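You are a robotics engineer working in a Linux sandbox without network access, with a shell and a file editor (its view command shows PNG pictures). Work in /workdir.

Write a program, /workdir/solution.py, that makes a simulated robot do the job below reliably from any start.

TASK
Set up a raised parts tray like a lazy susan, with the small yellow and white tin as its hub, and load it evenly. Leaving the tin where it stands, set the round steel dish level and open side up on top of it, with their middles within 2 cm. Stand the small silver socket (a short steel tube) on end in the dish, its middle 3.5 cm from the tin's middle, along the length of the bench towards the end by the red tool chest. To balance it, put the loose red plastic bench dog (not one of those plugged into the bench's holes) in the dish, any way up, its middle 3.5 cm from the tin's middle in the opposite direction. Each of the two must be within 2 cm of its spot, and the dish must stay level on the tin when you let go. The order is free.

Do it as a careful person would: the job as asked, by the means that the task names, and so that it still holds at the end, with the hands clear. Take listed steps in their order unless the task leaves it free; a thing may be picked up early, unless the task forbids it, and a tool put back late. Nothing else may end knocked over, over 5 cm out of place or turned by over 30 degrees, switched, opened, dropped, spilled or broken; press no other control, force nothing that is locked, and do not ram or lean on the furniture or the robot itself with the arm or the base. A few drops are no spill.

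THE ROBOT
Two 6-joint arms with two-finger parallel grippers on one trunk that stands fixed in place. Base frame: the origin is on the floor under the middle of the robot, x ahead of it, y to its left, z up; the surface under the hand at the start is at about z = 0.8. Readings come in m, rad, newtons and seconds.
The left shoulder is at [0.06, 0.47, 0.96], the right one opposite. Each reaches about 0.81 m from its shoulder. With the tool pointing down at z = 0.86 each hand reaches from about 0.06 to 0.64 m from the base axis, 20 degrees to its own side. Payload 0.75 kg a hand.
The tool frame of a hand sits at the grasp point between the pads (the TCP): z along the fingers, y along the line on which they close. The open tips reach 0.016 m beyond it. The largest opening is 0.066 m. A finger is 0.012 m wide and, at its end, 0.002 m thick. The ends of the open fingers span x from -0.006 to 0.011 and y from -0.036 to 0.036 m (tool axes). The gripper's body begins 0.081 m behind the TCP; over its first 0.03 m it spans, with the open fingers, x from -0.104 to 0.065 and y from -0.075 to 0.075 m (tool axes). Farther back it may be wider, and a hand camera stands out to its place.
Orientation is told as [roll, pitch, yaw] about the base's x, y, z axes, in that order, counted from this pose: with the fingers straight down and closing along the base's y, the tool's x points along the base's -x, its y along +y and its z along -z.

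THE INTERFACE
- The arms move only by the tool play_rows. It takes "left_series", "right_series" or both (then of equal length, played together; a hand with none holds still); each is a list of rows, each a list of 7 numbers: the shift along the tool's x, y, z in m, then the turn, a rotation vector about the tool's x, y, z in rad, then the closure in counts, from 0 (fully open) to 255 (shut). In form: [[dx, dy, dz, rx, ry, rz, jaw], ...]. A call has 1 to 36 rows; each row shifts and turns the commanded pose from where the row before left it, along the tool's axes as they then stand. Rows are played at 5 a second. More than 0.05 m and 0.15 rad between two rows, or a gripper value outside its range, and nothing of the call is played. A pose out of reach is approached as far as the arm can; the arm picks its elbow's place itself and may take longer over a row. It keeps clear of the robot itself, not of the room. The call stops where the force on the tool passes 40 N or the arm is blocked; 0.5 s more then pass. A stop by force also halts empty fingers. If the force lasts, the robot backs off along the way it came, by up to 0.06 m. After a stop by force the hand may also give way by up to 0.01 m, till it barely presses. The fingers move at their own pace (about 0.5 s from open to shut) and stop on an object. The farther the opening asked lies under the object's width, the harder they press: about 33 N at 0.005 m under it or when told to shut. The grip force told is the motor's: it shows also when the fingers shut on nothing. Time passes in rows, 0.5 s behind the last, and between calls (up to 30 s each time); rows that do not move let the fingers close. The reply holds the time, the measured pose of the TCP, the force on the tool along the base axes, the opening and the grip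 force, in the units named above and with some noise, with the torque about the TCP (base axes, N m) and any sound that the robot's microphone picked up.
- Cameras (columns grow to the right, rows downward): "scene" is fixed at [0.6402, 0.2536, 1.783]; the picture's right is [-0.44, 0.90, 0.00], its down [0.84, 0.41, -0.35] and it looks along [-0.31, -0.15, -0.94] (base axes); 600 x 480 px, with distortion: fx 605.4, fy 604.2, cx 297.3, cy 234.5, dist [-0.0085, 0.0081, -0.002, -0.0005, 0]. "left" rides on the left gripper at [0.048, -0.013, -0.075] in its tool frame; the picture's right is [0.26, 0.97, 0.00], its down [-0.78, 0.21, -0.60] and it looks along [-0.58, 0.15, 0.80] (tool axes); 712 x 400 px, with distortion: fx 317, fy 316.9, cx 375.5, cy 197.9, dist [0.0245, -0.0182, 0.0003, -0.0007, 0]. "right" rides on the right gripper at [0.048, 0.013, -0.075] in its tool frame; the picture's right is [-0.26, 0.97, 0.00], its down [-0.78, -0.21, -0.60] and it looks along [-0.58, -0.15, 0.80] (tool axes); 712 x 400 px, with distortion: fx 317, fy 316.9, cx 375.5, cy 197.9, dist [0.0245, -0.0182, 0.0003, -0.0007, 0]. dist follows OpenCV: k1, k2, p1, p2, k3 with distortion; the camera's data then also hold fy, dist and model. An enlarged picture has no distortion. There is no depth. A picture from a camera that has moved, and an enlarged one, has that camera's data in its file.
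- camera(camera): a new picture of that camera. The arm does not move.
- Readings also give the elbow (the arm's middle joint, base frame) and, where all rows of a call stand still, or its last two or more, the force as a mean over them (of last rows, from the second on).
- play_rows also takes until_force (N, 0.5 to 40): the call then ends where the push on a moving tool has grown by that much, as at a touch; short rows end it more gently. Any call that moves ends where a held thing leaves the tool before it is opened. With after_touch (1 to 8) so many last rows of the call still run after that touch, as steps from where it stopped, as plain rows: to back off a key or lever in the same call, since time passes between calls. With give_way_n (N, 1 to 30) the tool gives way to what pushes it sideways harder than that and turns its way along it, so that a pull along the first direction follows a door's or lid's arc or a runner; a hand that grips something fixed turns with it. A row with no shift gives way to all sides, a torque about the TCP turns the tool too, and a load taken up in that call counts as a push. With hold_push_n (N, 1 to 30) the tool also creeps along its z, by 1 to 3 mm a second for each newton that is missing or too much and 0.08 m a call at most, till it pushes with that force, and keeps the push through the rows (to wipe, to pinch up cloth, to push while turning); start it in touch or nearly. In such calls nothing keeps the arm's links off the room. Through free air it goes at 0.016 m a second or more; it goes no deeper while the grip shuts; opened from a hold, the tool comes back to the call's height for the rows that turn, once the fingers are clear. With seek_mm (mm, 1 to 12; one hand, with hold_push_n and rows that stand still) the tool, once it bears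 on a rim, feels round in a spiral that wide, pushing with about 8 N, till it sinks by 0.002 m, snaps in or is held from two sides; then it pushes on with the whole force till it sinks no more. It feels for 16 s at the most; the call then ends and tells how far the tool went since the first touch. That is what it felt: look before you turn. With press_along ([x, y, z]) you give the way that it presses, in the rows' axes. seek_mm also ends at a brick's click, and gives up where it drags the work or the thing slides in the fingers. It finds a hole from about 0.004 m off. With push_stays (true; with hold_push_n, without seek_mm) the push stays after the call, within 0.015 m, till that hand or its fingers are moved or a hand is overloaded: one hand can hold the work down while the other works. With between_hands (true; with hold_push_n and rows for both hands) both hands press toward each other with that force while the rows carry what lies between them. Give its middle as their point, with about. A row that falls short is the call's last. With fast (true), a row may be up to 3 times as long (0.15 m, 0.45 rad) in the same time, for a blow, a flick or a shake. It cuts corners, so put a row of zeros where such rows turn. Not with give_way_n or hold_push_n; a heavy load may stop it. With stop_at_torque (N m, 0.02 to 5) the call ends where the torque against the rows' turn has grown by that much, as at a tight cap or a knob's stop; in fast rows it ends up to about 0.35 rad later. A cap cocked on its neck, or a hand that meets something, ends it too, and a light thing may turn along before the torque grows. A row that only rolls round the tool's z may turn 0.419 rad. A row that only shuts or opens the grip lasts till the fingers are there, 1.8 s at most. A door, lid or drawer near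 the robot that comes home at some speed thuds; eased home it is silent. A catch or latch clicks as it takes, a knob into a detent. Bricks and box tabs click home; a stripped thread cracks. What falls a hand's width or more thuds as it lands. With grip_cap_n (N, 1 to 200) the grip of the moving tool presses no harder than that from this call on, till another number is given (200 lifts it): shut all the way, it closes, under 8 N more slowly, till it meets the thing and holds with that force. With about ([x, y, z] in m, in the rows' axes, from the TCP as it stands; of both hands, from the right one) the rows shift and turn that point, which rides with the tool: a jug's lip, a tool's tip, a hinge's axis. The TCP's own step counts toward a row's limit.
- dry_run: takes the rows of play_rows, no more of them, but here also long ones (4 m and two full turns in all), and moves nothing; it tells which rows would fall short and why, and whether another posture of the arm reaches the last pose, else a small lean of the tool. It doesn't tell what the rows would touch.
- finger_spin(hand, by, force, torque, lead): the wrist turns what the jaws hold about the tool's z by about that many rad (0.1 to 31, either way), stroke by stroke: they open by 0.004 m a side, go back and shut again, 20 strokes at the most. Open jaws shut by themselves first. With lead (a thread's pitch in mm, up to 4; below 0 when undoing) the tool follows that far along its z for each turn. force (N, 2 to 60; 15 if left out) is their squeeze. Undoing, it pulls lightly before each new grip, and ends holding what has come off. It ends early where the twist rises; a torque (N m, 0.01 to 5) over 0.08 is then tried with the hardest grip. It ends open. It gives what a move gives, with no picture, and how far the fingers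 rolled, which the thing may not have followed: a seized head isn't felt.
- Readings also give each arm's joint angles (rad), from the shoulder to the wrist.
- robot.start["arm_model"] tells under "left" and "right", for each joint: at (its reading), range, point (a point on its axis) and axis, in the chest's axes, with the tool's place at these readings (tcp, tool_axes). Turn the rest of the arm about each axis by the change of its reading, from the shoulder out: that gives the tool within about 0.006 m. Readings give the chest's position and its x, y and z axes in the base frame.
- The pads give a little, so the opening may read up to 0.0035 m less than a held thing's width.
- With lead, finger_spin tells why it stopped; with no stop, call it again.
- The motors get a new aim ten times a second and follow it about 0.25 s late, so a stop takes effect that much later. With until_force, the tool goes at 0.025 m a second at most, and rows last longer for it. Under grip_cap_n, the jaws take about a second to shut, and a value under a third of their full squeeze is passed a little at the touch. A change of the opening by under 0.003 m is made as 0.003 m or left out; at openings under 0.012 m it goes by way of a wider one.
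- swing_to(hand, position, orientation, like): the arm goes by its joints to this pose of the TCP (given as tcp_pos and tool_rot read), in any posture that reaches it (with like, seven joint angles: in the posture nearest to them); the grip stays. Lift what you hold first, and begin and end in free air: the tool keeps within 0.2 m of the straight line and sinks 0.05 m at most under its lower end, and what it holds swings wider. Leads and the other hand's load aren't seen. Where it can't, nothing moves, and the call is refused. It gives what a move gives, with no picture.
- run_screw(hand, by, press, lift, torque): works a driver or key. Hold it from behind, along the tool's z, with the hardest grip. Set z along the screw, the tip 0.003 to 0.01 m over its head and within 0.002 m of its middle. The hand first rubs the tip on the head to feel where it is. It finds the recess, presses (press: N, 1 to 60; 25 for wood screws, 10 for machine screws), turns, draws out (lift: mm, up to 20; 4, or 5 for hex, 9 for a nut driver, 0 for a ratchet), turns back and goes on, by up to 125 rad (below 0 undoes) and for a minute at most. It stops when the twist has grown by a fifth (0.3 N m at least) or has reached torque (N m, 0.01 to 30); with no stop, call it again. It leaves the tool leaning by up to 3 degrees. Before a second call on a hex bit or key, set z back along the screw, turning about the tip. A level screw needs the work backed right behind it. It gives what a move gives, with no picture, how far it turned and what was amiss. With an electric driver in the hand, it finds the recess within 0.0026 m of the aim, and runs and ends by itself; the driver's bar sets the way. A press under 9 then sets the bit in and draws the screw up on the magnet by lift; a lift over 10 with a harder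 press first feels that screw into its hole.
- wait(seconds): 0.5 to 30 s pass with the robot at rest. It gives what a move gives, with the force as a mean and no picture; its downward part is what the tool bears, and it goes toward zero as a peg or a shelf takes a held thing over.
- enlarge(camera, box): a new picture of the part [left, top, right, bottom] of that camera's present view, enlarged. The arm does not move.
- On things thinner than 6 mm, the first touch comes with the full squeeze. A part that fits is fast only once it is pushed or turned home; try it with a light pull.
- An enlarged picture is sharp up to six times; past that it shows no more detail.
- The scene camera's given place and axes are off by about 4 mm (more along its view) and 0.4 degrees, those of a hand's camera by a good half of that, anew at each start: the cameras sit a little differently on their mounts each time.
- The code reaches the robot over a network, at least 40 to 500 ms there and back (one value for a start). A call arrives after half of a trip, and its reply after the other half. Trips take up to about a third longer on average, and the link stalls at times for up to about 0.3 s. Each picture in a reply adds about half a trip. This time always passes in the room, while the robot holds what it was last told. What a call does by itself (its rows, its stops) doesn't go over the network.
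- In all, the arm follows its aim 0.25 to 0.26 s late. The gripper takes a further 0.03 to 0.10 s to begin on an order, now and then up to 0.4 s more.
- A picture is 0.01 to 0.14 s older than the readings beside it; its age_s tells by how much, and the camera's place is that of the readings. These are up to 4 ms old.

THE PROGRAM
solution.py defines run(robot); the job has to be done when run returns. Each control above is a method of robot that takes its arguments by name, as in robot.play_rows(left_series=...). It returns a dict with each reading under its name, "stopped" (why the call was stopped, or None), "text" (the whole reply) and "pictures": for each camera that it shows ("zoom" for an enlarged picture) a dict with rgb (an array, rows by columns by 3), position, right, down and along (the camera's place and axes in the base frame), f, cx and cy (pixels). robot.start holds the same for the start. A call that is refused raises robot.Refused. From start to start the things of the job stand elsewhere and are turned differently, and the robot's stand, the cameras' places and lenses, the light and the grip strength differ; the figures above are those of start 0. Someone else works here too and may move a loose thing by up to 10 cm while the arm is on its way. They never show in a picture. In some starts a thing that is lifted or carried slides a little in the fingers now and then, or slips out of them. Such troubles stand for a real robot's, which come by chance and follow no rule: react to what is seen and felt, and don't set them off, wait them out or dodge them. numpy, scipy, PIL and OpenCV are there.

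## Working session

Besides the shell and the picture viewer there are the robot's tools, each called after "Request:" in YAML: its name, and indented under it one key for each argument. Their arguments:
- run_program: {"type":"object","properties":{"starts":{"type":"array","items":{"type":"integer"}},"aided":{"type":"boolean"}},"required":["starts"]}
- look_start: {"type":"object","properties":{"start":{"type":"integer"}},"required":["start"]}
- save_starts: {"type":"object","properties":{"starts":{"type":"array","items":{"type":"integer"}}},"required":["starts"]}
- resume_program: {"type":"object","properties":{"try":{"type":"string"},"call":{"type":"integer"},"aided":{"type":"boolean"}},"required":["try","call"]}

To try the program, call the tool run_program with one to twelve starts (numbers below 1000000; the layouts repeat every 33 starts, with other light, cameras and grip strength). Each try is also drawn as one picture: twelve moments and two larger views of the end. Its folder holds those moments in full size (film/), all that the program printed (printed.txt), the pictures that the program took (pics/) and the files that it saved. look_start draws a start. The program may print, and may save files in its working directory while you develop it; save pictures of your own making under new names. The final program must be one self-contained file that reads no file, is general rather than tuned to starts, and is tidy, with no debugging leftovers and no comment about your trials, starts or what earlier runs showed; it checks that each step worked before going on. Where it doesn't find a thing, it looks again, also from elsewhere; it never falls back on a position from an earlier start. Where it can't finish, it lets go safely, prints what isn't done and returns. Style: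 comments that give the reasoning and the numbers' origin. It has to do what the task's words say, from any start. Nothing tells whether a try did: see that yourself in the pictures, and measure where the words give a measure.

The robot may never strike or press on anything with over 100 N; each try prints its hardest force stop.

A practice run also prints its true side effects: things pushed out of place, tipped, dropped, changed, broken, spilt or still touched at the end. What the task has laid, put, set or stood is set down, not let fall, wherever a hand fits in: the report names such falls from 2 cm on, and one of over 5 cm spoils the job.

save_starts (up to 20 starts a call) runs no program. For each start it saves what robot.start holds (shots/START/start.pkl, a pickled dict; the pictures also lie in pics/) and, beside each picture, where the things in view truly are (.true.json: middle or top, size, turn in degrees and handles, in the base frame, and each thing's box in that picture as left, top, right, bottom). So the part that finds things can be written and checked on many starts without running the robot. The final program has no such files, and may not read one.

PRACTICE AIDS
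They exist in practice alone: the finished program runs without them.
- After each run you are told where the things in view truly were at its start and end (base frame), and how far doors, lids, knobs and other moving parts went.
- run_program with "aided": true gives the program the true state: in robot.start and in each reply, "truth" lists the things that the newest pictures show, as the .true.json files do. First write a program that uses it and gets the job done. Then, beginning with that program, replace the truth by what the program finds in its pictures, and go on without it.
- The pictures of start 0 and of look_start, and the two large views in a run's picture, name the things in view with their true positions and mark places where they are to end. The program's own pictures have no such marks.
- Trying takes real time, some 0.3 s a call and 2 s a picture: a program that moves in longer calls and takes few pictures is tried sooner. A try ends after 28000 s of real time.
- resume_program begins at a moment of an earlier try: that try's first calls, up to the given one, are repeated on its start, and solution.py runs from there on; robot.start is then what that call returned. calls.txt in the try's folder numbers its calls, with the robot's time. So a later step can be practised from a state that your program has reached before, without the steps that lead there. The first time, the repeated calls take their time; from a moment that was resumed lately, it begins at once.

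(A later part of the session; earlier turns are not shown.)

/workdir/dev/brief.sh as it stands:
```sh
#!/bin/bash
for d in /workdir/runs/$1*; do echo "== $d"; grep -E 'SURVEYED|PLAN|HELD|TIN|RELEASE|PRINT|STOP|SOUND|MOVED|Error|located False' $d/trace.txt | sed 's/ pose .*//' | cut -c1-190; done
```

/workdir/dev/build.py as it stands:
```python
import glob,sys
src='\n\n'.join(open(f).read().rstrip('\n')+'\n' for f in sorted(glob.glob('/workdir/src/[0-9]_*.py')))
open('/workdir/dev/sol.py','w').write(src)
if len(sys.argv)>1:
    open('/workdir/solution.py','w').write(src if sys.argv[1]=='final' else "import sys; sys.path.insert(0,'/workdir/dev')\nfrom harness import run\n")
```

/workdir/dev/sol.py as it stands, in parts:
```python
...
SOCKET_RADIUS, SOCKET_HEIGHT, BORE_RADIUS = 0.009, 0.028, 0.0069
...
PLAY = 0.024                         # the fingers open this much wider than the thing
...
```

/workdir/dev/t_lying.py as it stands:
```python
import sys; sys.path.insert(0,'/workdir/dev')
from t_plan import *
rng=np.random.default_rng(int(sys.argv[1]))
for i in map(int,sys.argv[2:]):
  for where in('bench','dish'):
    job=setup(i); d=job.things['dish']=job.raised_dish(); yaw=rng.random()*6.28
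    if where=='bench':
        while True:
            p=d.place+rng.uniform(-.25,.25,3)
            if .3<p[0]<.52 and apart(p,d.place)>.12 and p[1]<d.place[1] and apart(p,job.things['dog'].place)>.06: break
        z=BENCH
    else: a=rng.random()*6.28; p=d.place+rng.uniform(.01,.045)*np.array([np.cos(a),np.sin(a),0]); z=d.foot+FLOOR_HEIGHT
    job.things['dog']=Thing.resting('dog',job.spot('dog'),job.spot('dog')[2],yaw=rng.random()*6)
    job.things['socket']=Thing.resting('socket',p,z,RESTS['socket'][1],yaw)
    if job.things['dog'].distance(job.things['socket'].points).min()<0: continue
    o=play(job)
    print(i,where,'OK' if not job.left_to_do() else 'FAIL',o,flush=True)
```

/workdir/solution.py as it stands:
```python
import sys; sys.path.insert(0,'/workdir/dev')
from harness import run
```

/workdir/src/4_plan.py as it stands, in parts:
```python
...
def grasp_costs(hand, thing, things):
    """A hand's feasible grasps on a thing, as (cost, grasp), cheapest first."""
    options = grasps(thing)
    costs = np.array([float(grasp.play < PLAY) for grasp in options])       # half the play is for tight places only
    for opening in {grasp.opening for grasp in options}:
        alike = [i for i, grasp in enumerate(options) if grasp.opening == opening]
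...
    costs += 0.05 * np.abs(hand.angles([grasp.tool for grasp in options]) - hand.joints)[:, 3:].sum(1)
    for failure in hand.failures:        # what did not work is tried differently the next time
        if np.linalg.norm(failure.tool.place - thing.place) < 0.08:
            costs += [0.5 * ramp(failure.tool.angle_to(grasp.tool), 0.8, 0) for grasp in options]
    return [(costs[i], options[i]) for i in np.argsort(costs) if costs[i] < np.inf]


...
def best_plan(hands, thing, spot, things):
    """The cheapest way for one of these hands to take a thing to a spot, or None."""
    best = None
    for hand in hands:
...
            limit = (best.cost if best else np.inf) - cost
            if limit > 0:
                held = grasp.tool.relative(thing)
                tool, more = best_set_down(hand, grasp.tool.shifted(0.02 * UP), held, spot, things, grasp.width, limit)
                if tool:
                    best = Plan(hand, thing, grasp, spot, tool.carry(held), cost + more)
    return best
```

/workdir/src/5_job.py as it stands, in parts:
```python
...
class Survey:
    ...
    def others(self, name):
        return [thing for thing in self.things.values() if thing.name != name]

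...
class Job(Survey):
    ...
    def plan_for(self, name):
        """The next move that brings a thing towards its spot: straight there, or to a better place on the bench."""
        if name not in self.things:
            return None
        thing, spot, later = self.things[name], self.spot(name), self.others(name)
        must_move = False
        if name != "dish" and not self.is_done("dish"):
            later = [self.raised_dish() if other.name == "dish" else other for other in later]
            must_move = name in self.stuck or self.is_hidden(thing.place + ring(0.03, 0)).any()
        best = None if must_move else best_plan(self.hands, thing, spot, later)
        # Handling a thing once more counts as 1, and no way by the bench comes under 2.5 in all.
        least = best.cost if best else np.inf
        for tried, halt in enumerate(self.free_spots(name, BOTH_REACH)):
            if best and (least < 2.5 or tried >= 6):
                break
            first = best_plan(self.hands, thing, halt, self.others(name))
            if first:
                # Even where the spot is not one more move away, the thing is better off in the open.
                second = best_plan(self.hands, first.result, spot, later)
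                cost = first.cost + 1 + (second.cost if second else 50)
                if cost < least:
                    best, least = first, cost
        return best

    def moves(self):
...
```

```bash
cd /workdir && python - <<'E'
p='src/4_plan.py'; s=open(p).read()
s=s.replace('''    costs = np.array([float(grasp.play < PLAY) for grasp in options])       # half the play is for tight places only
''','''    # Only for tight places: half the play, or the socket by its open ends.
    costs = np.array([1.0 * (grasp.play < PLAY) + 3 * (grasp.width == SOCKET_HEIGHT) for grasp in options])
''')
open(p,'w').write(s)
p='src/5_job.py'; s=open(p).read()
a=s.index("            if first:\n"); b=s.index("        return best\n\n    def moves")
s=s[:a]+'''            if first:
                # Where the spot is not one more move away, a place counts by how well the thing is taken up there.
                second = best_plan(self.hands, first.result, spot, later)
                again = None if second else best_plan(self.hands, first.result, halt, self.others(name))
                cost = first.cost + 1 + (second.cost if second else 20 + again.cost if again else np.inf)
                if cost < least:
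                    best, least = first, cost
'''+s[b:]
open(p,'w').write(s)
E
python dev/build.py stub; export OMP_NUM_THREADS=1 OPENBLAS_NUM_THREADS=1; (timeout 570 python dev/t_lying.py 3 $(seq 0 9) > /tmp/a.txt & timeout 570 python dev/t_lying.py 5 $(seq 10 19) > /tmp/b.txt; wait); cat /tmp/a.txt /tmp/b.txt | grep -c OK;  cat /tmp/a.txt /tmp/b.txt | grep -E 'FAIL|w28|^2 ' | sed -E 's/ s-?0\.[0-5]//g; s/socket/S/g; s/ w18//g; s/HALT \[[^]]*\]/H/g' | cut -c1-170
```

```text
38
0 bench OK  | dog l w27 0.9 t10>t10 H | dish l w2 0.9 t20>t20 H | S r w28 14.0 t20>t 0 H | dish l w2 0.9 t20>t20 | dog l w27 0.8 t10>t10 | S r 4.8 t45>t45 23s
1 dish OK  | S r w28 15.2 t28 s0.7>t 0 H | S r 4.7 t45>t45 7s
2 bench OK  | S r 11.6 t10>t10 s0.6 H | S r 5.3 t45 s0.8>t45 4s
2 dish FAIL  | S l w28 14.8 t28>t 0 H | S l 10.9 t15>t15 H | S l 10.9 t15>t15 H | S l 10.9 t15>t15 H | S l 10.9 t15>t15 H | S l 10.9 t15>t15 H | S l 10.9 t15>t15 H | S l 
3 dish OK  | S l w28 14.4 t20>t 0 H | S l 19.2 t10>t10 s0.6 H | S r 4.6 t45>t45 8s
4 dish OK  | S r w28 14.6 t15>t 0 H | S r 4.9 t45 s0.7>t45 8s
5 bench OK  | S r w28 16.0 t30>t 0 H | S l w28 13.9 t10>t 0 H | S l 6.1 t52 s0.8>t38 8s
5 dish OK  | S l w28 14.6 t28>t 0 H | S l 6.1 t52 s0.8>t38 8s
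10 dish FAIL  | dog r w27 0.9 t10>t10 H | S l 11.3 t15>t15 H | dog r w27 0.8 t10>t10 | S l 10.9 t15>t15 H | S l 10.9 t15>t15 H | S l 10.9 t15>t15 H | S l 10.9 t15>t15 H |
11 bench OK  | S r w28 14.4 t20>t 0 H | S r 5.4 t45 s0.8>t45 3s
12 dish OK  | S r w28 14.3 t15>t 0 H | S r 5.5 t52 s0.8>t38 7s
13 dish OK  | S l w28 14.0 t20>t 0 H | S l 6.4 t52 s1.0>t38 6s
14 bench OK  | S r w28 16.8 t45 s0.7>t 0 H | S r 4.7 t45>t45 3s
14 dish OK  | S r w28 16.0 t30>t 0 H | S r 5.0 t45>t45 6s
17 dish OK  | S r w28 14.0 t 0>t 0 H | S r 4.9 t45>t45 6s
```

Request:
run_program:
  starts: [198,199,207,210,211]
  aided: true

```text
start 198: the program ran to its end; ended at 37 s after 27 calls; force stops 0; side effects: socket is still touched; picture: runs/024_start198/film.png
truly, at the start (base frame, m): steel parts dish middle [0.469, 0.394, 0.821], turned -66.0 degrees; small wax polish tin middle [0.395, 0.075, 0.836], turned -90.0 degrees; thirteen millimetre socket middle [0.515, -0.101, 0.814], turned -36.0 degrees; bench dog middle [0.497, -0.186, 0.82], turned -156.0 degrees; left vice crank middle [0.353, -0.051, 0.739], turned to 0.0 degrees (shut -144.0, open 4680.0); marker pen middle [0.6, 0.216, 0.809], turned 5.0 degrees; marker cap middle [0.605, 0.165, 0.81], turned 5.0 degrees; sanding block middle [0.625, 0.355, 0.815], turned -82.0 degrees
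truly, at the end (base frame, m): steel parts dish middle [0.469, 0.394, 0.821], turned -66.0 degrees; small wax polish tin middle [0.395, 0.075, 0.836], turned -90.0 degrees; thirteen millimetre socket middle [0.517, -0.101, 0.837], turned -35.0 degrees; bench dog middle [0.497, -0.186, 0.82], turned -156.0 degrees; left vice crank middle [0.353, -0.051, 0.739], turned to 0.0 degrees (shut -144.0, open 4680.0); marker cap middle [0.605, 0.165, 0.81], turned 5.0 degrees; vice jaw middle [0.676, -0.367, 0.789], slid to 0.0 (shut -0.002, open 0.065); marker pen middle [0.6, 0.216, 0.809], turned 5.0 degrees; thirteen millimetre spanner middle [0.85, 0.062, 0.804], turned -4.0 degrees; wire brush middle [0.785, 0.185, 0.82], turned 1.0 degrees; ratchet middle [0.845, 0.115, 0.816], turned 4.0 degrees; rusty steel plate middle [0.785, 0.262, 0.803], turned -2.0 degrees
truly, parts that move: left vice crank turns from -144 (shut) to 4680 (open) degrees: 0 at the start, 0 to 0 on the way, 0 at the end; vice jaw slides from -2 (shut) to 65 (open) mm: 0 at the start, 0 to 0 on the way, 0 at the end
Setback: the right hand cannot set the socket down.
Setback: the right hand cannot set the socket down.
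Setback: the right hand cannot set the socket down.
Setback: the right hand cannot set the socket down.
Setback: the right hand cannot set the socket down.
Setback: the right hand cannot set the socket down.
Setback: the right hand cannot set the socket down.
Setback: the right hand cannot set the socket down.
Setback: the right hand cannot set the socket down.
Setback: the right hand cannot set the socket down.
Setback: the right hand cannot set the socket down.
Setback: the right hand cannot set the socket down.
Setback: the right hand cannot set the socket down.
Setback: the right hand cannot set the socket down.
Not done: the dish and the dog and the socket.
sim 36s real 60s cpu 16s pics 17

start 199: the program ran to its end; ended at 403 s after 223 calls; force stops 0; side effects: none; picture: runs/024_start199/film.png
truly, at the start (base frame, m): steel parts dish middle [0.379, 0.393, 0.821], turned 94.0 degrees; small wax polish tin middle [0.339, 0.086, 0.836], turned -90.0 degrees; thirteen millimetre socket middle [0.522, 0.047, 0.814], turned 139.0 degrees; bench dog middle [0.361, -0.023, 0.82], turned 149.0 degrees; left vice crank middle [0.353, -0.051, 0.739], turned to 0.0 degrees (shut -144.0, open 4680.0); sanding block middle [0.625, 0.355, 0.815], turned -82.0 degrees; marker pen middle [0.6, 0.216, 0.809], turned 5.0 degrees; marker cap middle [0.605, 0.165, 0.81], turned 5.0 degrees
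truly, at the end (base frame, m): steel parts dish middle [0.339, 0.085, 0.893], turned 40.0 degrees; thirteen millimetre socket middle [0.34, 0.12, 0.9], turned 97.0 degrees; bench dog middle [0.339, 0.05, 0.906], turned 75.0 degrees
truly, parts that move: left vice crank turns from -144 (shut) to 4680 (open) degrees: 0 at the start, 0 to 0 on the way, 0 at the end; vice jaw slides from -2 (shut) to 65 (open) mm: 0 at the start, 0 to 0 on the way, 0 at the end
Setback: the right arm was stopped: stopped in row 7 (right hand): the held thing left the tool; the commanded pose is now the measured one.
The dish is on the tin, with the socket and the dog at their spots.
sim 399s real 488s cpu 75s pics 88

start 207: the program ran to its end; ended at 36 s after 27 calls; force stops 0; side effects: socket is still touched; picture: runs/024_start207/film.png
truly, at the start (base frame, m): steel parts dish middle [0.35, 0.344, 0.821], turned 129.0 degrees; small wax polish tin middle [0.339, 0.134, 0.836], turned -90.0 degrees; thirteen millimetre socket middle [0.482, -0.075, 0.814], turned 90.0 degrees; bench dog middle [0.426, 0.017, 0.82], turned -66.0 degrees; left vice crank middle [0.353, -0.001, 0.739], turned to 0.0 degrees (shut -144.0, open 4680.0); marker cap middle [0.605, 0.215, 0.81], turned 5.0 degrees; marker pen middle [0.6, 0.266, 0.809], turned 5.0 degrees; sanding block middle [0.625, 0.405, 0.815], turned -82.0 degrees
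truly, at the end (base frame, m): steel parts dish middle [0.35, 0.344, 0.821], turned 129.0 degrees; small wax polish tin middle [0.339, 0.134, 0.836], turned -90.0 degrees; thirteen millimetre socket middle [0.481, -0.076, 0.835], turned 103.0 degrees; bench dog middle [0.426, 0.017, 0.82], turned -66.0 degrees; left vice crank middle [0.353, -0.001, 0.739], turned to 0.0 degrees (shut -144.0, open 4680.0); marker cap middle [0.605, 0.215, 0.81], turned 5.0 degrees; vice jaw middle [0.676, -0.317, 0.789], slid to 0.0 (shut -0.002, open 0.065); marker pen middle [0.6, 0.266, 0.809], turned 5.0 degrees; left seat bracket middle [0.781, -0.313, 0.816], turned -90.0 degrees; thirteen millimetre spanner middle [0.85, 0.112, 0.804], turned -4.0 degrees
truly, parts that move: left vice crank turns from -144 (shut) to 4680 (open) degrees: 0 at the start, 0 to 0 on the way, 0 at the end; vice jaw slides from -2 (shut) to 65 (open) mm: 0 at the start, 0 to 0 on the way, 0 at the end
Setback: the right hand cannot set the socket down.
Setback: the right hand cannot set the socket down.
Setback: the right hand cannot set the socket down.
Setback: the right hand cannot set the socket down.
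Setback: the right hand cannot set the socket down.
Setback: the right hand cannot set the socket down.
Setback: the right hand cannot set the socket down.
Setback: the right hand cannot set the socket down.
Setback: the right hand cannot set the socket down.
Setback: the right hand cannot set the socket down.
Setback: the right hand cannot set the socket down.
Setback: the right hand cannot set the socket down.
Setback: the right hand cannot set the socket down.
Setback: the right hand cannot set the socket down.
Not done: the dish and the dog and the socket.
sim 36s real 60s cpu 16s pics 16

start 210: the program ran to its end; ended at 183 s after 121 calls; force stops 0; side effects: none; picture: runs/024_start210/film.png
truly, at the start (base frame, m): steel parts dish middle [0.4, 0.119, 0.821], turned -135.0 degrees; small wax polish tin middle [0.334, -0.238, 0.836], turned -90.0 degrees; thirteen millimetre socket middle [0.491, -0.304, 0.814], turned 18.0 degrees; bench dog middle [0.316, -0.435, 0.82], turned -141.0 degrees; left vice crank middle [0.353, -0.051, 0.739], turned to 0.0 degrees (shut -144.0, open 4680.0); marker cap middle [0.605, 0.165, 0.81], turned 5.0 degrees; marker pen middle [0.6, 0.216, 0.809], turned 5.0 degrees; right vice crank middle [0.353, -0.682, 0.739], turned to 0.0 degrees (shut -144.0, open 4680.0)
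truly, at the end (base frame, m): steel parts dish middle [0.339, -0.235, 0.893], turned -148.0 degrees; small wax polish tin middle [0.336, -0.236, 0.836], turned -92.0 degrees; thirteen millimetre socket middle [0.334, -0.204, 0.9], turned 93.0 degrees; bench dog middle [0.333, -0.272, 0.906], turned -105.0 degrees
truly, parts that move: left vice crank turns from -144 (shut) to 4680 (open) degrees: 0 at the start, 0 to 0 on the way, 0 at the end; right vice crank turns from -144 (shut) to 4680 (open) degrees: 0 at the start, 0 to 0 on the way, 0 at the end; vice jaw slides from -2 (shut) to 65 (open) mm: 0 at the start, 0 to 0 on the way, 0 at the end
The dish is on the tin, with the socket and the dog at their spots.
sim 181s real 244s cpu 39s pics 48

start 211: the program ran to its end; ended at 248 s after 166 calls; force stops 0; side effects: none; picture: runs/024_start211/film.png
truly, at the start (base frame, m): steel parts dish middle [0.435, 0.267, 0.821], turned 12.0 degrees; small wax polish tin middle [0.487, 0.038, 0.836], turned -90.0 degrees; thirteen millimetre socket middle [0.546, -0.171, 0.814], turned 38.0 degrees; bench dog middle [0.481, -0.298, 0.82], turned 24.0 degrees; left vice crank middle [0.403, 0.049, 0.739], turned to 0.0 degrees (shut -144.0, open 4680.0); marker cap middle [0.655, 0.265, 0.81], turned 5.0 degrees; marker pen middle [0.65, 0.316, 0.809], turned 5.0 degrees
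truly, at the end (base frame, m): steel parts dish middle [0.491, 0.036, 0.893], turned 22.0 degrees; small wax polish tin middle [0.488, 0.037, 0.836], turned -92.0 degrees; thirteen millimetre socket middle [0.49, 0.072, 0.9], turned 9.0 degrees; bench dog middle [0.487, 0.003, 0.906], turned -15.0 degrees
truly, parts that move: left vice crank turns from -144 (shut) to 4680 (open) degrees: 0 at the start, 0 to 0 on the way, 0 at the end; vice jaw slides from -2 (shut) to 65 (open) mm: 0 at the start, 0 to 0 on the way, 0 at the end; right vice crank turns from -144 (shut) to 4680 (open) degrees: 0 at the start, 0 to 0 on the way, 0 at the end
The dish is on the tin, with the socket and the dog at their spots.
sim 246s real 314s cpu 55s pics 59
```

```bash
cd /workdir && sed -n '/^def pose_costs/,/^def route/p;/^def best_set_down/,/^def grasp_costs/p' src/4_plan.py | head -70; sed -n '/    def set_down/,/    def run/p' src/5_job.py; dev/brief.sh 024_start199 | grep -E 'PLAN|STOP|HELD' | cut -c1-140
```

```text
def pose_costs(hand, tools, opening, things):
    """How awkward it is to work at each pose; infinite if out of reach or without room.

    The costs are in rough units of risk: 1 for the edge of the arm's reach, for a tilt of
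    40 degrees, or for a part of the hand that all but touches something.
    """
    strain = np.max([hand.strain([change(tool) for tool in tools]) for change in (
        lambda tool: tool, lambda tool: tool.shifted(0.03 * UP), lambda tool: tool.backed(HOVER))], 0)
    costs = np.full(len(tools), np.inf)
    able = np.flatnonzero(strain < 1)
    if len(able):
        places, axes = stacked([tools[i] for i in able])
        points = hand_points(opening)
        room = np.min([gaps(placed(points - back * UP, places, axes), things) for back in (0, 0.015, 0.04)], 0)
        # The hand's body needs 8 mm more than the fingers do, and keeps 45 mm over the bench
        # where it can: the tools that lie about there are lower than that.
        room[:, -len(BODY):] -= 0.008
        low = ramp(placed(BODY, places, axes)[..., 2].min(1), BENCH + 0.045, BENCH + 0.015)
        tight = np.sum(ramp(room[:, points[:, 2] <= 0], 0.016, 0.002) ** 2, 1) / 12      # the tips are meant to be near
        tilt = np.arccos(np.clip(-axes[:, 2, 2], -1, 1))
        costs[able] = np.where(room.min(1) > 0.001, strain[able] ** 2 + (tilt / 0.7) ** 2 + tight + low, np.inf)
    return costs


def route(hand, start, end, held, opening, things):
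def best_set_down(hand, start, held, spot, things, width=None, limit=np.inf):
    """The cheapest tool pose that stands a held thing on a spot, and its cost; (None, inf) if none is under limit."""
    tools, width = set_downs(held, spot, YAWS), width or hand.opening
    if tools:
        places, axes = stacked(tools)
        turning = np.abs(hand.angles(tools) - hand.angles([start]))[:, 3:].sum(1)
        costs = pose_costs(hand, tools, min(WIDEST, width + PLAY), things) + 0.05 * turning
        # Just before it lands, the thing itself must have 3 mm of room.
        costs[gaps(placed(held.to_world(skin(held.name)), places + 0.006 * UP, axes), things).min(1) < 0.003] = np.inf
        if held.name == "socket":
            # A fallen socket is stood up by a hand that comes from its hexagon's side. Where none can, it is first
            # laid on the bench with that end 0.7 rad off the way to the shoulder: straight on, the wrist would be too.
            hexagon = (axes @ held.axes)[:, :, 2]
            off = np.arccos(np.clip(hexagon @ unit((hand.shoulder - spot) * [1, 1, 0]), -1, 1))
            laying = np.inf if spot[2] > BENCH else 10 + 3 * np.abs(off - 0.7)
            costs += np.where(hexagon[:, 2] > 0.5, 0, laying)
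        for i in np.argsort(costs)[:3]:
            above = tools[i].shifted(CLEARANCE[held.name] * UP)
            if costs[i] < limit and hand.strain(route(hand, start, above, held, width, things)).max() < 1.1:
                return tools[i], costs[i]
    return None, np.inf


def grasp_costs(hand, thing, things):
    def set_down(self, hand, spot):
        name = hand.held.name
        tool, _ = best_set_down(hand, hand.pose, hand.held, spot, self.others(name))
        if not tool:
            raise Setback(f"the {hand.side} hand cannot set the {name} down")

        # Halt short of the spot and before the climb, to see how the thing is held. The climb is then made in one go.
        speed = 0.12 if name == "dish" else 0.2
        way = route(hand, hand.pose, tool.shifted(CLEARANCE[name] * UP), hand.held, hand.opening, self.others(name))
        carried = [pose.carry(hand.held) for pose in way]
        halt = max([0] + [i for i, thing in enumerate(carried) if apart(thing.place, spot) > 0.13 and thing.foot < BENCH + 0.06])
        if halt:
            hand.follow(way[:halt + 1], speed)
            self.check_hold(hand)
        if name == "dish" and spot[2] > BENCH:
            # The arm may hide the tin now, but bare wood in its place is a sure sign.
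            view = self.close_up("tin", spot)
            if view.sample(view.wood, (spot + ring(0.025, 0))[None]).mean() > 0.5:
                raise Setback("the tin is not where it was")
        tool = min(set_downs(hand.held, spot, YAWS), key=tool.angle_to)
        self.travel(hand, tool.shifted(CLEARANCE[name] * UP), speed)
        self.check_hold(hand)
        tool = min(set_downs(hand.held, spot, YAWS), key=tool.angle_to)
        hand.move(tool.shifted(0.018 * UP), 0.04)
        hand.look()
        tool = min(set_downs(hand.held, spot, YAWS), key=tool.angle_to)

        # In free air the hand keeps within 3 mm of its aim; 4.5 mm behind it, the thing rests with a few newtons.
        for height in np.arange(0.014, -0.023, -0.003):
            hand.follow([tool.shifted(height * UP)], 0.02, learn=0)
            if hand.pose.place[2] > tool.place[2] + height + 0.0045:
                break
        else:
            raise Setback(f"the {name} finds nothing to rest on")
        self.things[name] = tool.carry(hand.held)
        self.unset.discard(name)
        self.withdraw(hand)

    def withdraw(self, hand):
        """Let go of whatever rests between the fingers, and draw them back along their length."""
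        if hand.grips:
            hand.let_go()
        if hand.pose.place[2] < HIGH:
            hand.follow([hand.pose.backed(distance) for distance in (0.01, 0.03, 0.06)], 0.06)

    def clear_hands(self):
        """Put a thing that is still held back on the bench, and park both arms."""
        for hand in self.hands:
            if hand.held and hand.grips:
                name = hand.held.name
                origin = self.things[name].place * [1, 1, 0] + BENCH * UP
                spots = (spot for spot in self.free_spots(name, origin)
                         if best_set_down(hand, hand.pose, hand.held, spot, self.others(name))[0])
                self.set_down(hand, next(spots, origin))
            hand.held = None
            if hand.pose.place[2] < BENCH + 0.13 or hand.grips:
                self.withdraw(hand)
            self.park(hand)

    def run(self):
[  5.1 c14 p12] PLAN dog right cost 0.71 spot [ 440. -160.  800.] tilt 0 width 0.027
[ 44.4 c27 p17]   HELD dog [ 2.7 -0.3 16.5] lean 1 width 27.0 | true [ 2.9  0.7 16.3] err [-0.1 -0.9  0.2] tilt 0 foot 0.824
[ 47.6 c29 p18]   HELD dog [ 2.6 -0.4 16.9] lean 1 width 27.0 | true [ 3.8  0.6 16.3] err [-1.2 -1.   0.6] tilt 1 foot 0.823
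[ 52.1 c31 p19]   HELD dog [ 2.6 -0.3 16.8] lean 0 width 27.0 | true [ 5.1  0.5 16.7] err [-2.5 -0.9  0. ] tilt 0 foot 0.822
[ 82.9 c52 p24] PLAN dish left cost 0.91 spot [343.7  79.4 872. ] tilt 20 width 0.002
[112.0 c66 p30]   HELD dish [  0.7 -61.9  39.2] lean 0 width 3.8 | true [  2.3 -64.1  39.5] err [-1.6  2.3 -0.3] tilt 1 foot 0.817
[117.8 c69 p32]   HELD dish [  0.8 -61.4  38.9] lean 1 width 3.8 | true [  0.8 -62.8  39.6] err [-0.   1.4 -0.6] tilt 1 foot 0.845
[125.6 c73 p35]   HELD dish [ -0.7 -61.5  42.3] lean 4 width 3.5 | true [ -0.7 -60.7  43.3] err [ 0.1 -0.7 -1.1] tilt 4 foot 0.908
[172.4 c97 p40] PLAN dog right cost 1.32 spot [343.7  44.4 886. ] tilt 20 width 0.027
[199.7 c110 p45]   HELD dog [ 6.6 -0.4 15.2] lean 2 width 27.0 | true [ 5.6 -0.6 14.6] err [1.  0.2 0.6] tilt 0 foot 0.823
[204.0 c111 p45] STOPPED stopped in row 7 (right hand): the held thing left the tool; the commanded
[212.9 c126 p57] PLAN dog right cost 1.29 spot [343.7  44.4 886. ] tilt 20 width 0.027
[250.3 c139 p62]   HELD dog [ 4.9 -0.2 14.4] lean 1 width 27.0 | true [ 4.5  0.5 13.9] err [ 0.5 -0.7  0.5] tilt 1 foot 0.823
[253.4 c141 p63]   HELD dog [ 4.8 -0.4 14.8] lean 3 width 27.0 | true [ 4.6  0.4 13.8] err [ 0.2 -0.8  1. ] tilt 2 foot 0.835
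[258.4 c143 p64]   HELD dog [ 4.7 -0.4 15.1] lean 1 width 27.0 | true [ 5.4 -1.  15.2] err [-0.7  0.6 -0.1] tilt 3 foot 0.906
[283.9 c160 p68] PLAN socket left cost 1.59 spot [343.7 114.4 886. ] tilt 20 width 0.018
[313.6 c173 p73]   HELD socket [5.1 0.  8.2] lean 0 width 17.3 | true [ 5.3 -1.2  6.8] err [-0.2  1.2  1.4] tilt 0 foot 0.827
[318.1 c175 p74]   HELD socket [5.1 0.  8.2] lean 0 width 17.2 | true [4.  0.6 6.6] err [ 1.  -0.6  1.6] tilt 2 foot 0.908
[342.9 c192 p78] PLAN dog left cost 0.74 spot [343.7  44.4 886. ] tilt 10 width 0.027
[371.7 c205 p83]   HELD dog [ 6.6  0.1 14.1] lean 0 width 27.0 | true [ 6.1  0.4 14.4] err [ 0.5 -0.3 -0.3] tilt 0 foot 0.911
[375.0 c207 p84]   HELD dog [ 6.7 -0.1 14. ] lean 1 width 27.0 | true [ 6.2  0.  14.8] err [ 0.5 -0.2 -0.7] tilt 1 foot 0.907
```

```bash
cd /workdir && ls . dev src runs | head -120 && wc -l src/* && cat src/4_plan.py
```

```text
.:
dev
pics
runs
shots
solution.py
src
start0
view

dev:
__pycache__
base.py
brief.sh
build.py
crop.py
final_v1.py
fric.py
harness.py
idn.py
idn2.py
kin.py
mkset.py
reg0.py
reg1.py
scenario_bounce.py
scenario_drops.py
set.pkl
sheet.py
show.py
sol.py
t_all.py
t_coarse.py
t_col.py
t_conf.py
t_dog.py
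t_edge.py
t_fallen.py
t_false.py
t_hold.py
t_indish.py
t_light.py
t_lying.py
t_mask.py
t_mem.py
t_plan.py
t_prof.py
t_reg.py
t_route.py
t_sight.py
t_sock.py
t_standmap.py
t_tin.py
tips.py

runs:
002_start0
003_start0
003_start13
003_start17
004_start1
004_start2
005_start2
006_start17
007_start2
008_start11
008_start2
008_start5
008_start8
009_start2
009_start3
009_start5
010_start3
010_start5
010_start7
010_start9
011_start0
011_start1
011_start17
011_start3
011_start5
011_start7
012_start10
012_start2
012_start4
012_start6
012_start8
012_start9
016_start114
016_start118
016_start13
016_start14
016_start34
016_start36
016_start48
016_start51
016_start69
016_start74
016_start75
016_start8
017_start10
017_start11
017_start12
017_start2
017_start34
017_start48
017_start51
017_start6
017_start74
017_start8
018_start10
018_start12
018_start48
018_start51
018_start8
019_start114
019_start13
019_start14
019_start36
019_start69
  277 src/1_geometry.py
  418 src/2_vision.py
  196 src/3_arm.py
  211 src/4_plan.py
  442 src/5_job.py
 1544 total
YAWS = np.arange(24) * np.pi / 12
HOVER = 0.09                         # an approach begins this far back from the grasp
# A carried thing stays low, but so far over all else that it may slide in the fingers and still pass.
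CLEARANCE = {"dish": 0.045, "socket": 0.025, "dog": 0.025}
PLATFORM_FRONT, PLATFORM_TOP = 0.22, 0.85       # the slab that carries the arms


@dataclass
class Grasp:
    tool: Pose
    width: float                     # of the thing between the fingers
    play: float = PLAY

    @property
    def opening(self):
        return min(WIDEST, self.width + self.play)


def holds(load):
    """Where a load has two faces for the fingers: the point midway, the level line through both, and their distance."""
    axis = load.axes[:, 2]
    across = turn(np.outer(YAWS[:12], UP))[:, 0] if load.lean < 0.5 else [unit(np.cross(UP, axis))]
    if load.name == "socket":
        found = [(load.place, line, 2 * SOCKET_RADIUS) for line in across] + [(load.place, axis, SOCKET_HEIGHT)]
    else:
        # The peg is taken 9 mm from its end, which keeps the fingers' edges off the head.
        head, peg = load.to_world([HEAD_MIDDLE, UP * (0.009 - DOG_HEIGHT / 2)])
        found = [(head, load.axes[:, 0], HEAD[0]), (head, load.axes[:, 1], HEAD[1]), (load.place, axis, DOG_HEIGHT)]
        found += [(peg, line, 2 * PEG_RADIUS) for line in across if axis[2] < 0.1]
    return [(middle, line, width) for middle, line, width in found if abs(line[2]) < 0.25]


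def grasps(thing):
    """Ways to pinch a thing, at all turns that suit its shape and at several tilts.

    They are deep, so that a thing which slides a little is still held; but the tips,
    5 mm beyond the pinch and 10 mm wide, stay 3 mm or more over the surface below.
    """
    if thing.name == "dish":
        # Across the wall and along its slope.
        wall = np.array([0, FLOOR_RADIUS + SHEET / 2 + 0.01 * np.tan(WALL_SLOPE), FLOOR_HEIGHT + 0.01 - DISH_HEIGHT / 2])
        pinches = [thing.carry(Pose(turn(yaw * UP) @ (wall * [1, side, 1]), attitude(yaw, tilt, -side * WALL_SLOPE)))
                   for yaw in YAWS for side in (1, -1) for tilt in np.radians([-15, 0, 15, 30])]
        return [Grasp(pinch.carry(Pose(-PINCH)), SHEET) for pinch in pinches]
    options = []
    for middle, line, width in holds(thing):
        shut = hand_points(width)
        for half, tilt in itertools.product((-np.pi / 2, np.pi / 2), np.radians([-45, -30, -15, 0, 10, 20, 28, 36, 45, 52])):
            depth = min(0.008, middle[2] - thing.foot - 0.008 - 0.0025 * abs(tilt))
            tool = Pose(middle, attitude(np.arctan2(line[1], line[0]) + half, tilt)).carry(Pose(depth * UP - PINCH))
            if thing.distance(tool.to_world(shut)).min() > -0.001:       # nothing wider is between the fingers
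                options += [Grasp(tool, width), Grasp(tool, width, PLAY / 2)]
    return options


def ways_up(held):
    """A held thing's own directions that may point up once it is set down."""
    if held.name == "dish":
        return [UP]
    if held.name == "socket":
        return [UP, unit(-held.axes[2] * [1, 1, 0])]         # standing, or lying with the hand above it
    return [turn(half * UP) @ turn(rest).T @ UP for rest in RESTS["dog"] for half in (0, np.pi)]


def set_downs(held, spot, yaws):
    """Tool poses that put a held thing on a spot, a point on the surface below its middle."""
    tools = []
    for up in {tuple(np.round(up, 6) + 0) for up in ways_up(held)}:
        now = FINGERS_DOWN @ held.axes @ up
        if now[2] > np.cos(np.radians(55)):
            level = turn(unit(np.cross(now, UP)) * np.arccos(min(1.0, now[2]))) @ FINGERS_DOWN
            thing = Pose(np.zeros(3), level).carry(held)
            offset = thing.place * [1, 1, 0] + thing.foot * UP
            tools += [Pose(spot - yawed @ offset, yawed @ level) for yawed in turn(np.outer(yaws, UP))]
    return tools


def gaps(points, things):
    """From each point to the nearest of the bench, the robot's platform and these things."""
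    platform = np.maximum(points[..., 0] - PLATFORM_FRONT, points[..., 2] - PLATFORM_TOP)
    return np.min([points[..., 2] - BENCH, platform] + [thing.distance(points) for thing in things], 0)


def pose_costs(hand, tools, opening, things):
    """How awkward it is to work at each pose; infinite if out of reach or without room.

    The costs are in rough units of risk: 1 for the edge of the arm's reach, for a tilt of
    40 degrees, or for a part of the hand that all but touches something.
    """
    strain = np.max([hand.strain([change(tool) for tool in tools]) for change in (
        lambda tool: tool, lambda tool: tool.shifted(0.03 * UP), lambda tool: tool.backed(HOVER))], 0)
    costs = np.full(len(tools), np.inf)
    able = np.flatnonzero(strain < 1)
    if len(able):
        places, axes = stacked([tools[i] for i in able])
        points = hand_points(opening)
        room = np.min([gaps(placed(points - back * UP, places, axes), things) for back in (0, 0.015, 0.04)], 0)
        # The hand's body needs 8 mm more than the fingers do, and keeps 45 mm over the bench
        # where it can: the tools that lie about there are lower than that.
        room[:, -len(BODY):] -= 0.008
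        low = ramp(placed(BODY, places, axes)[..., 2].min(1), BENCH + 0.045, BENCH + 0.015)
        tight = np.sum(ramp(room[:, points[:, 2] <= 0], 0.016, 0.002) ** 2, 1) / 12      # the tips are meant to be near
        tilt = np.arccos(np.clip(-axes[:, 2, 2], -1, 1))
        costs[able] = np.where(room.min(1) > 0.001, strain[able] ** 2 + (tilt / 0.7) ** 2 + tight + low, np.inf)
    return costs


def route(hand, start, end, held, opening, things):
    """Poses from start to end that rise no more than needed to clear things.

    Seen from above, the wrist goes straight, which keeps it within reach. The tool's slant
    changes evenly and apart from its yaw, so that a carried thing stays upright. That thing
    keeps to the height of the lower end where it can: from 9 cm the dog may bounce off the bench.
    """
    ends = []
    for pose, angles in zip((start, end), hand.angles([start, end])):
        _, _, z, w = Rotation.from_matrix(pose.axes @ FINGERS_DOWN).as_quat()
        yaw, near = 2 * np.arctan2(z, w), angles[0] - angles[5]
        yaw = near + (yaw - near + np.pi) % (2 * np.pi) - np.pi          # the way round that the spin allows
        ends.append(np.r_[pose.backed(WRIST).place, yaw, turn_vector(turn(-yaw * UP) @ pose.axes @ FINGERS_DOWN)])
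    change = np.abs(ends[1] - ends[0])
    count = int(max(np.linalg.norm(change[:3]) / 0.02, change[3:].sum() / 0.12)) + 2
    way = [Pose(x[:3], turn(x[3] * UP) @ turn(x[4:]) @ FINGERS_DOWN).backed(-WRIST) for x in np.linspace(*ends, count)]

    # The fingers keep 15 mm from everything, and the hand's body 25 mm.
    points = hand_points(opening)
    margins = np.where(np.arange(len(points)) < len(points) - len(BODY), 0.015, 0.025)
    need = np.zeros(count)
    if held:
        feet = np.array([pose.carry(held).foot for pose in way])
        excess = feet - feet[[0, -1]].min()
        way = [pose.shifted(-height * UP) for pose, height in zip(way, excess)]
        need[[0, -1]] = excess[[0, -1]]
        margins = np.r_[margins, np.full(len(skin(held.name)), CLEARANCE[held.name] - 0.001)]
        points = np.vstack([points, held.to_world(skin(held.name))])
    lifts = np.arange(0, 0.2, 0.01)
    cloud = placed(points, *stacked(way))
    blocked = np.array([(gaps(cloud + lift * UP, things) < margins).any(1) for lift in lifts])
    need = np.maximum(need, np.max(blocked * (lifts[:, None] + 0.01), 0))
    # Rise a step early and sink a step late, and by no more than 3 cm a step.
    steps = np.abs(np.arange(count) - np.arange(count)[:, None])
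    need = np.max(need - 0.03 * np.maximum(steps - 1, 0), 1)
    return [pose.shifted(lift * UP) for pose, lift in zip(way, need)] + [end]


def skin(name):
    """Points all over a thing, no more than 15 mm or so apart."""
    parts = [np.reshape(part, (2, -1, 3)) for part in PARTS[name]]
    return np.vstack([np.linspace(*part, 4).reshape(-1, 3) for part in parts])


def best_set_down(hand, start, held, spot, things, width=None, limit=np.inf):
    """The cheapest tool pose that stands a held thing on a spot, and its cost; (None, inf) if none is under limit."""
    tools, width = set_downs(held, spot, YAWS), width or hand.opening
    if tools:
        places, axes = stacked(tools)
        turning = np.abs(hand.angles(tools) - hand.angles([start]))[:, 3:].sum(1)
        costs = pose_costs(hand, tools, min(WIDEST, width + PLAY), things) + 0.05 * turning
        # Just before it lands, the thing itself must have 3 mm of room.
        costs[gaps(placed(held.to_world(skin(held.name)), places + 0.006 * UP, axes), things).min(1) < 0.003] = np.inf
        if held.name == "socket":
            # A fallen socket is stood up by a hand that comes from its hexagon's side. Where none can, it is first
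            # laid on the bench with that end 0.7 rad off the way to the shoulder: straight on, the wrist would be too.
            hexagon = (axes @ held.axes)[:, :, 2]
            off = np.arccos(np.clip(hexagon @ unit((hand.shoulder - spot) * [1, 1, 0]), -1, 1))
            laying = np.inf if spot[2] > BENCH else 10 + 3 * np.abs(off - 0.7)
            costs += np.where(hexagon[:, 2] > 0.5, 0, laying)
        for i in np.argsort(costs)[:3]:
            above = tools[i].shifted(CLEARANCE[held.name] * UP)
            if costs[i] < limit and hand.strain(route(hand, start, above, held, width, things)).max() < 1.1:
                return tools[i], costs[i]
    return None, np.inf


def grasp_costs(hand, thing, things):
    """A hand's feasible grasps on a thing, as (cost, grasp), cheapest first."""
    options = grasps(thing)
    # Only for tight places: half the play, or the socket by its open ends.
    costs = np.array([1.0 * (grasp.play < PLAY) + 3 * (grasp.width == SOCKET_HEIGHT) for grasp in options])
    for opening in {grasp.opening for grasp in options}:
        alike = [i for i, grasp in enumerate(options) if grasp.opening == opening]
        costs[alike] += pose_costs(hand, [options[i].tool for i in alike], opening, things + [thing]) + 10 * opening
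    costs += 0.05 * np.abs(hand.angles([grasp.tool for grasp in options]) - hand.joints)[:, 3:].sum(1)
    for failure in hand.failures:        # what did not work is tried differently the next time
        if np.linalg.norm(failure.tool.place - thing.place) < 0.08:
            costs += [0.5 * ramp(failure.tool.angle_to(grasp.tool), 0.8, 0) for grasp in options]
    return [(costs[i], options[i]) for i in np.argsort(costs) if costs[i] < np.inf]


@dataclass
class Plan:
    hand: Hand
    thing: Thing
    grasp: Grasp
    spot: np.ndarray
    result: Thing                    # how the thing will rest there
    cost: float


def best_plan(hands, thing, spot, things):
    """The cheapest way for one of these hands to take a thing to a spot, or None."""
    best = None
    for hand in hands:
        for cost, grasp in grasp_costs(hand, thing, things)[:60]:
            limit = (best.cost if best else np.inf) - cost
            if limit > 0:
                held = grasp.tool.relative(thing)
                tool, more = best_set_down(hand, grasp.tool.shifted(0.02 * UP), held, spot, things, grasp.width, limit)
                if tool:
                    best = Plan(hand, thing, grasp, spot, tool.carry(held), cost + more)
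    return best
```

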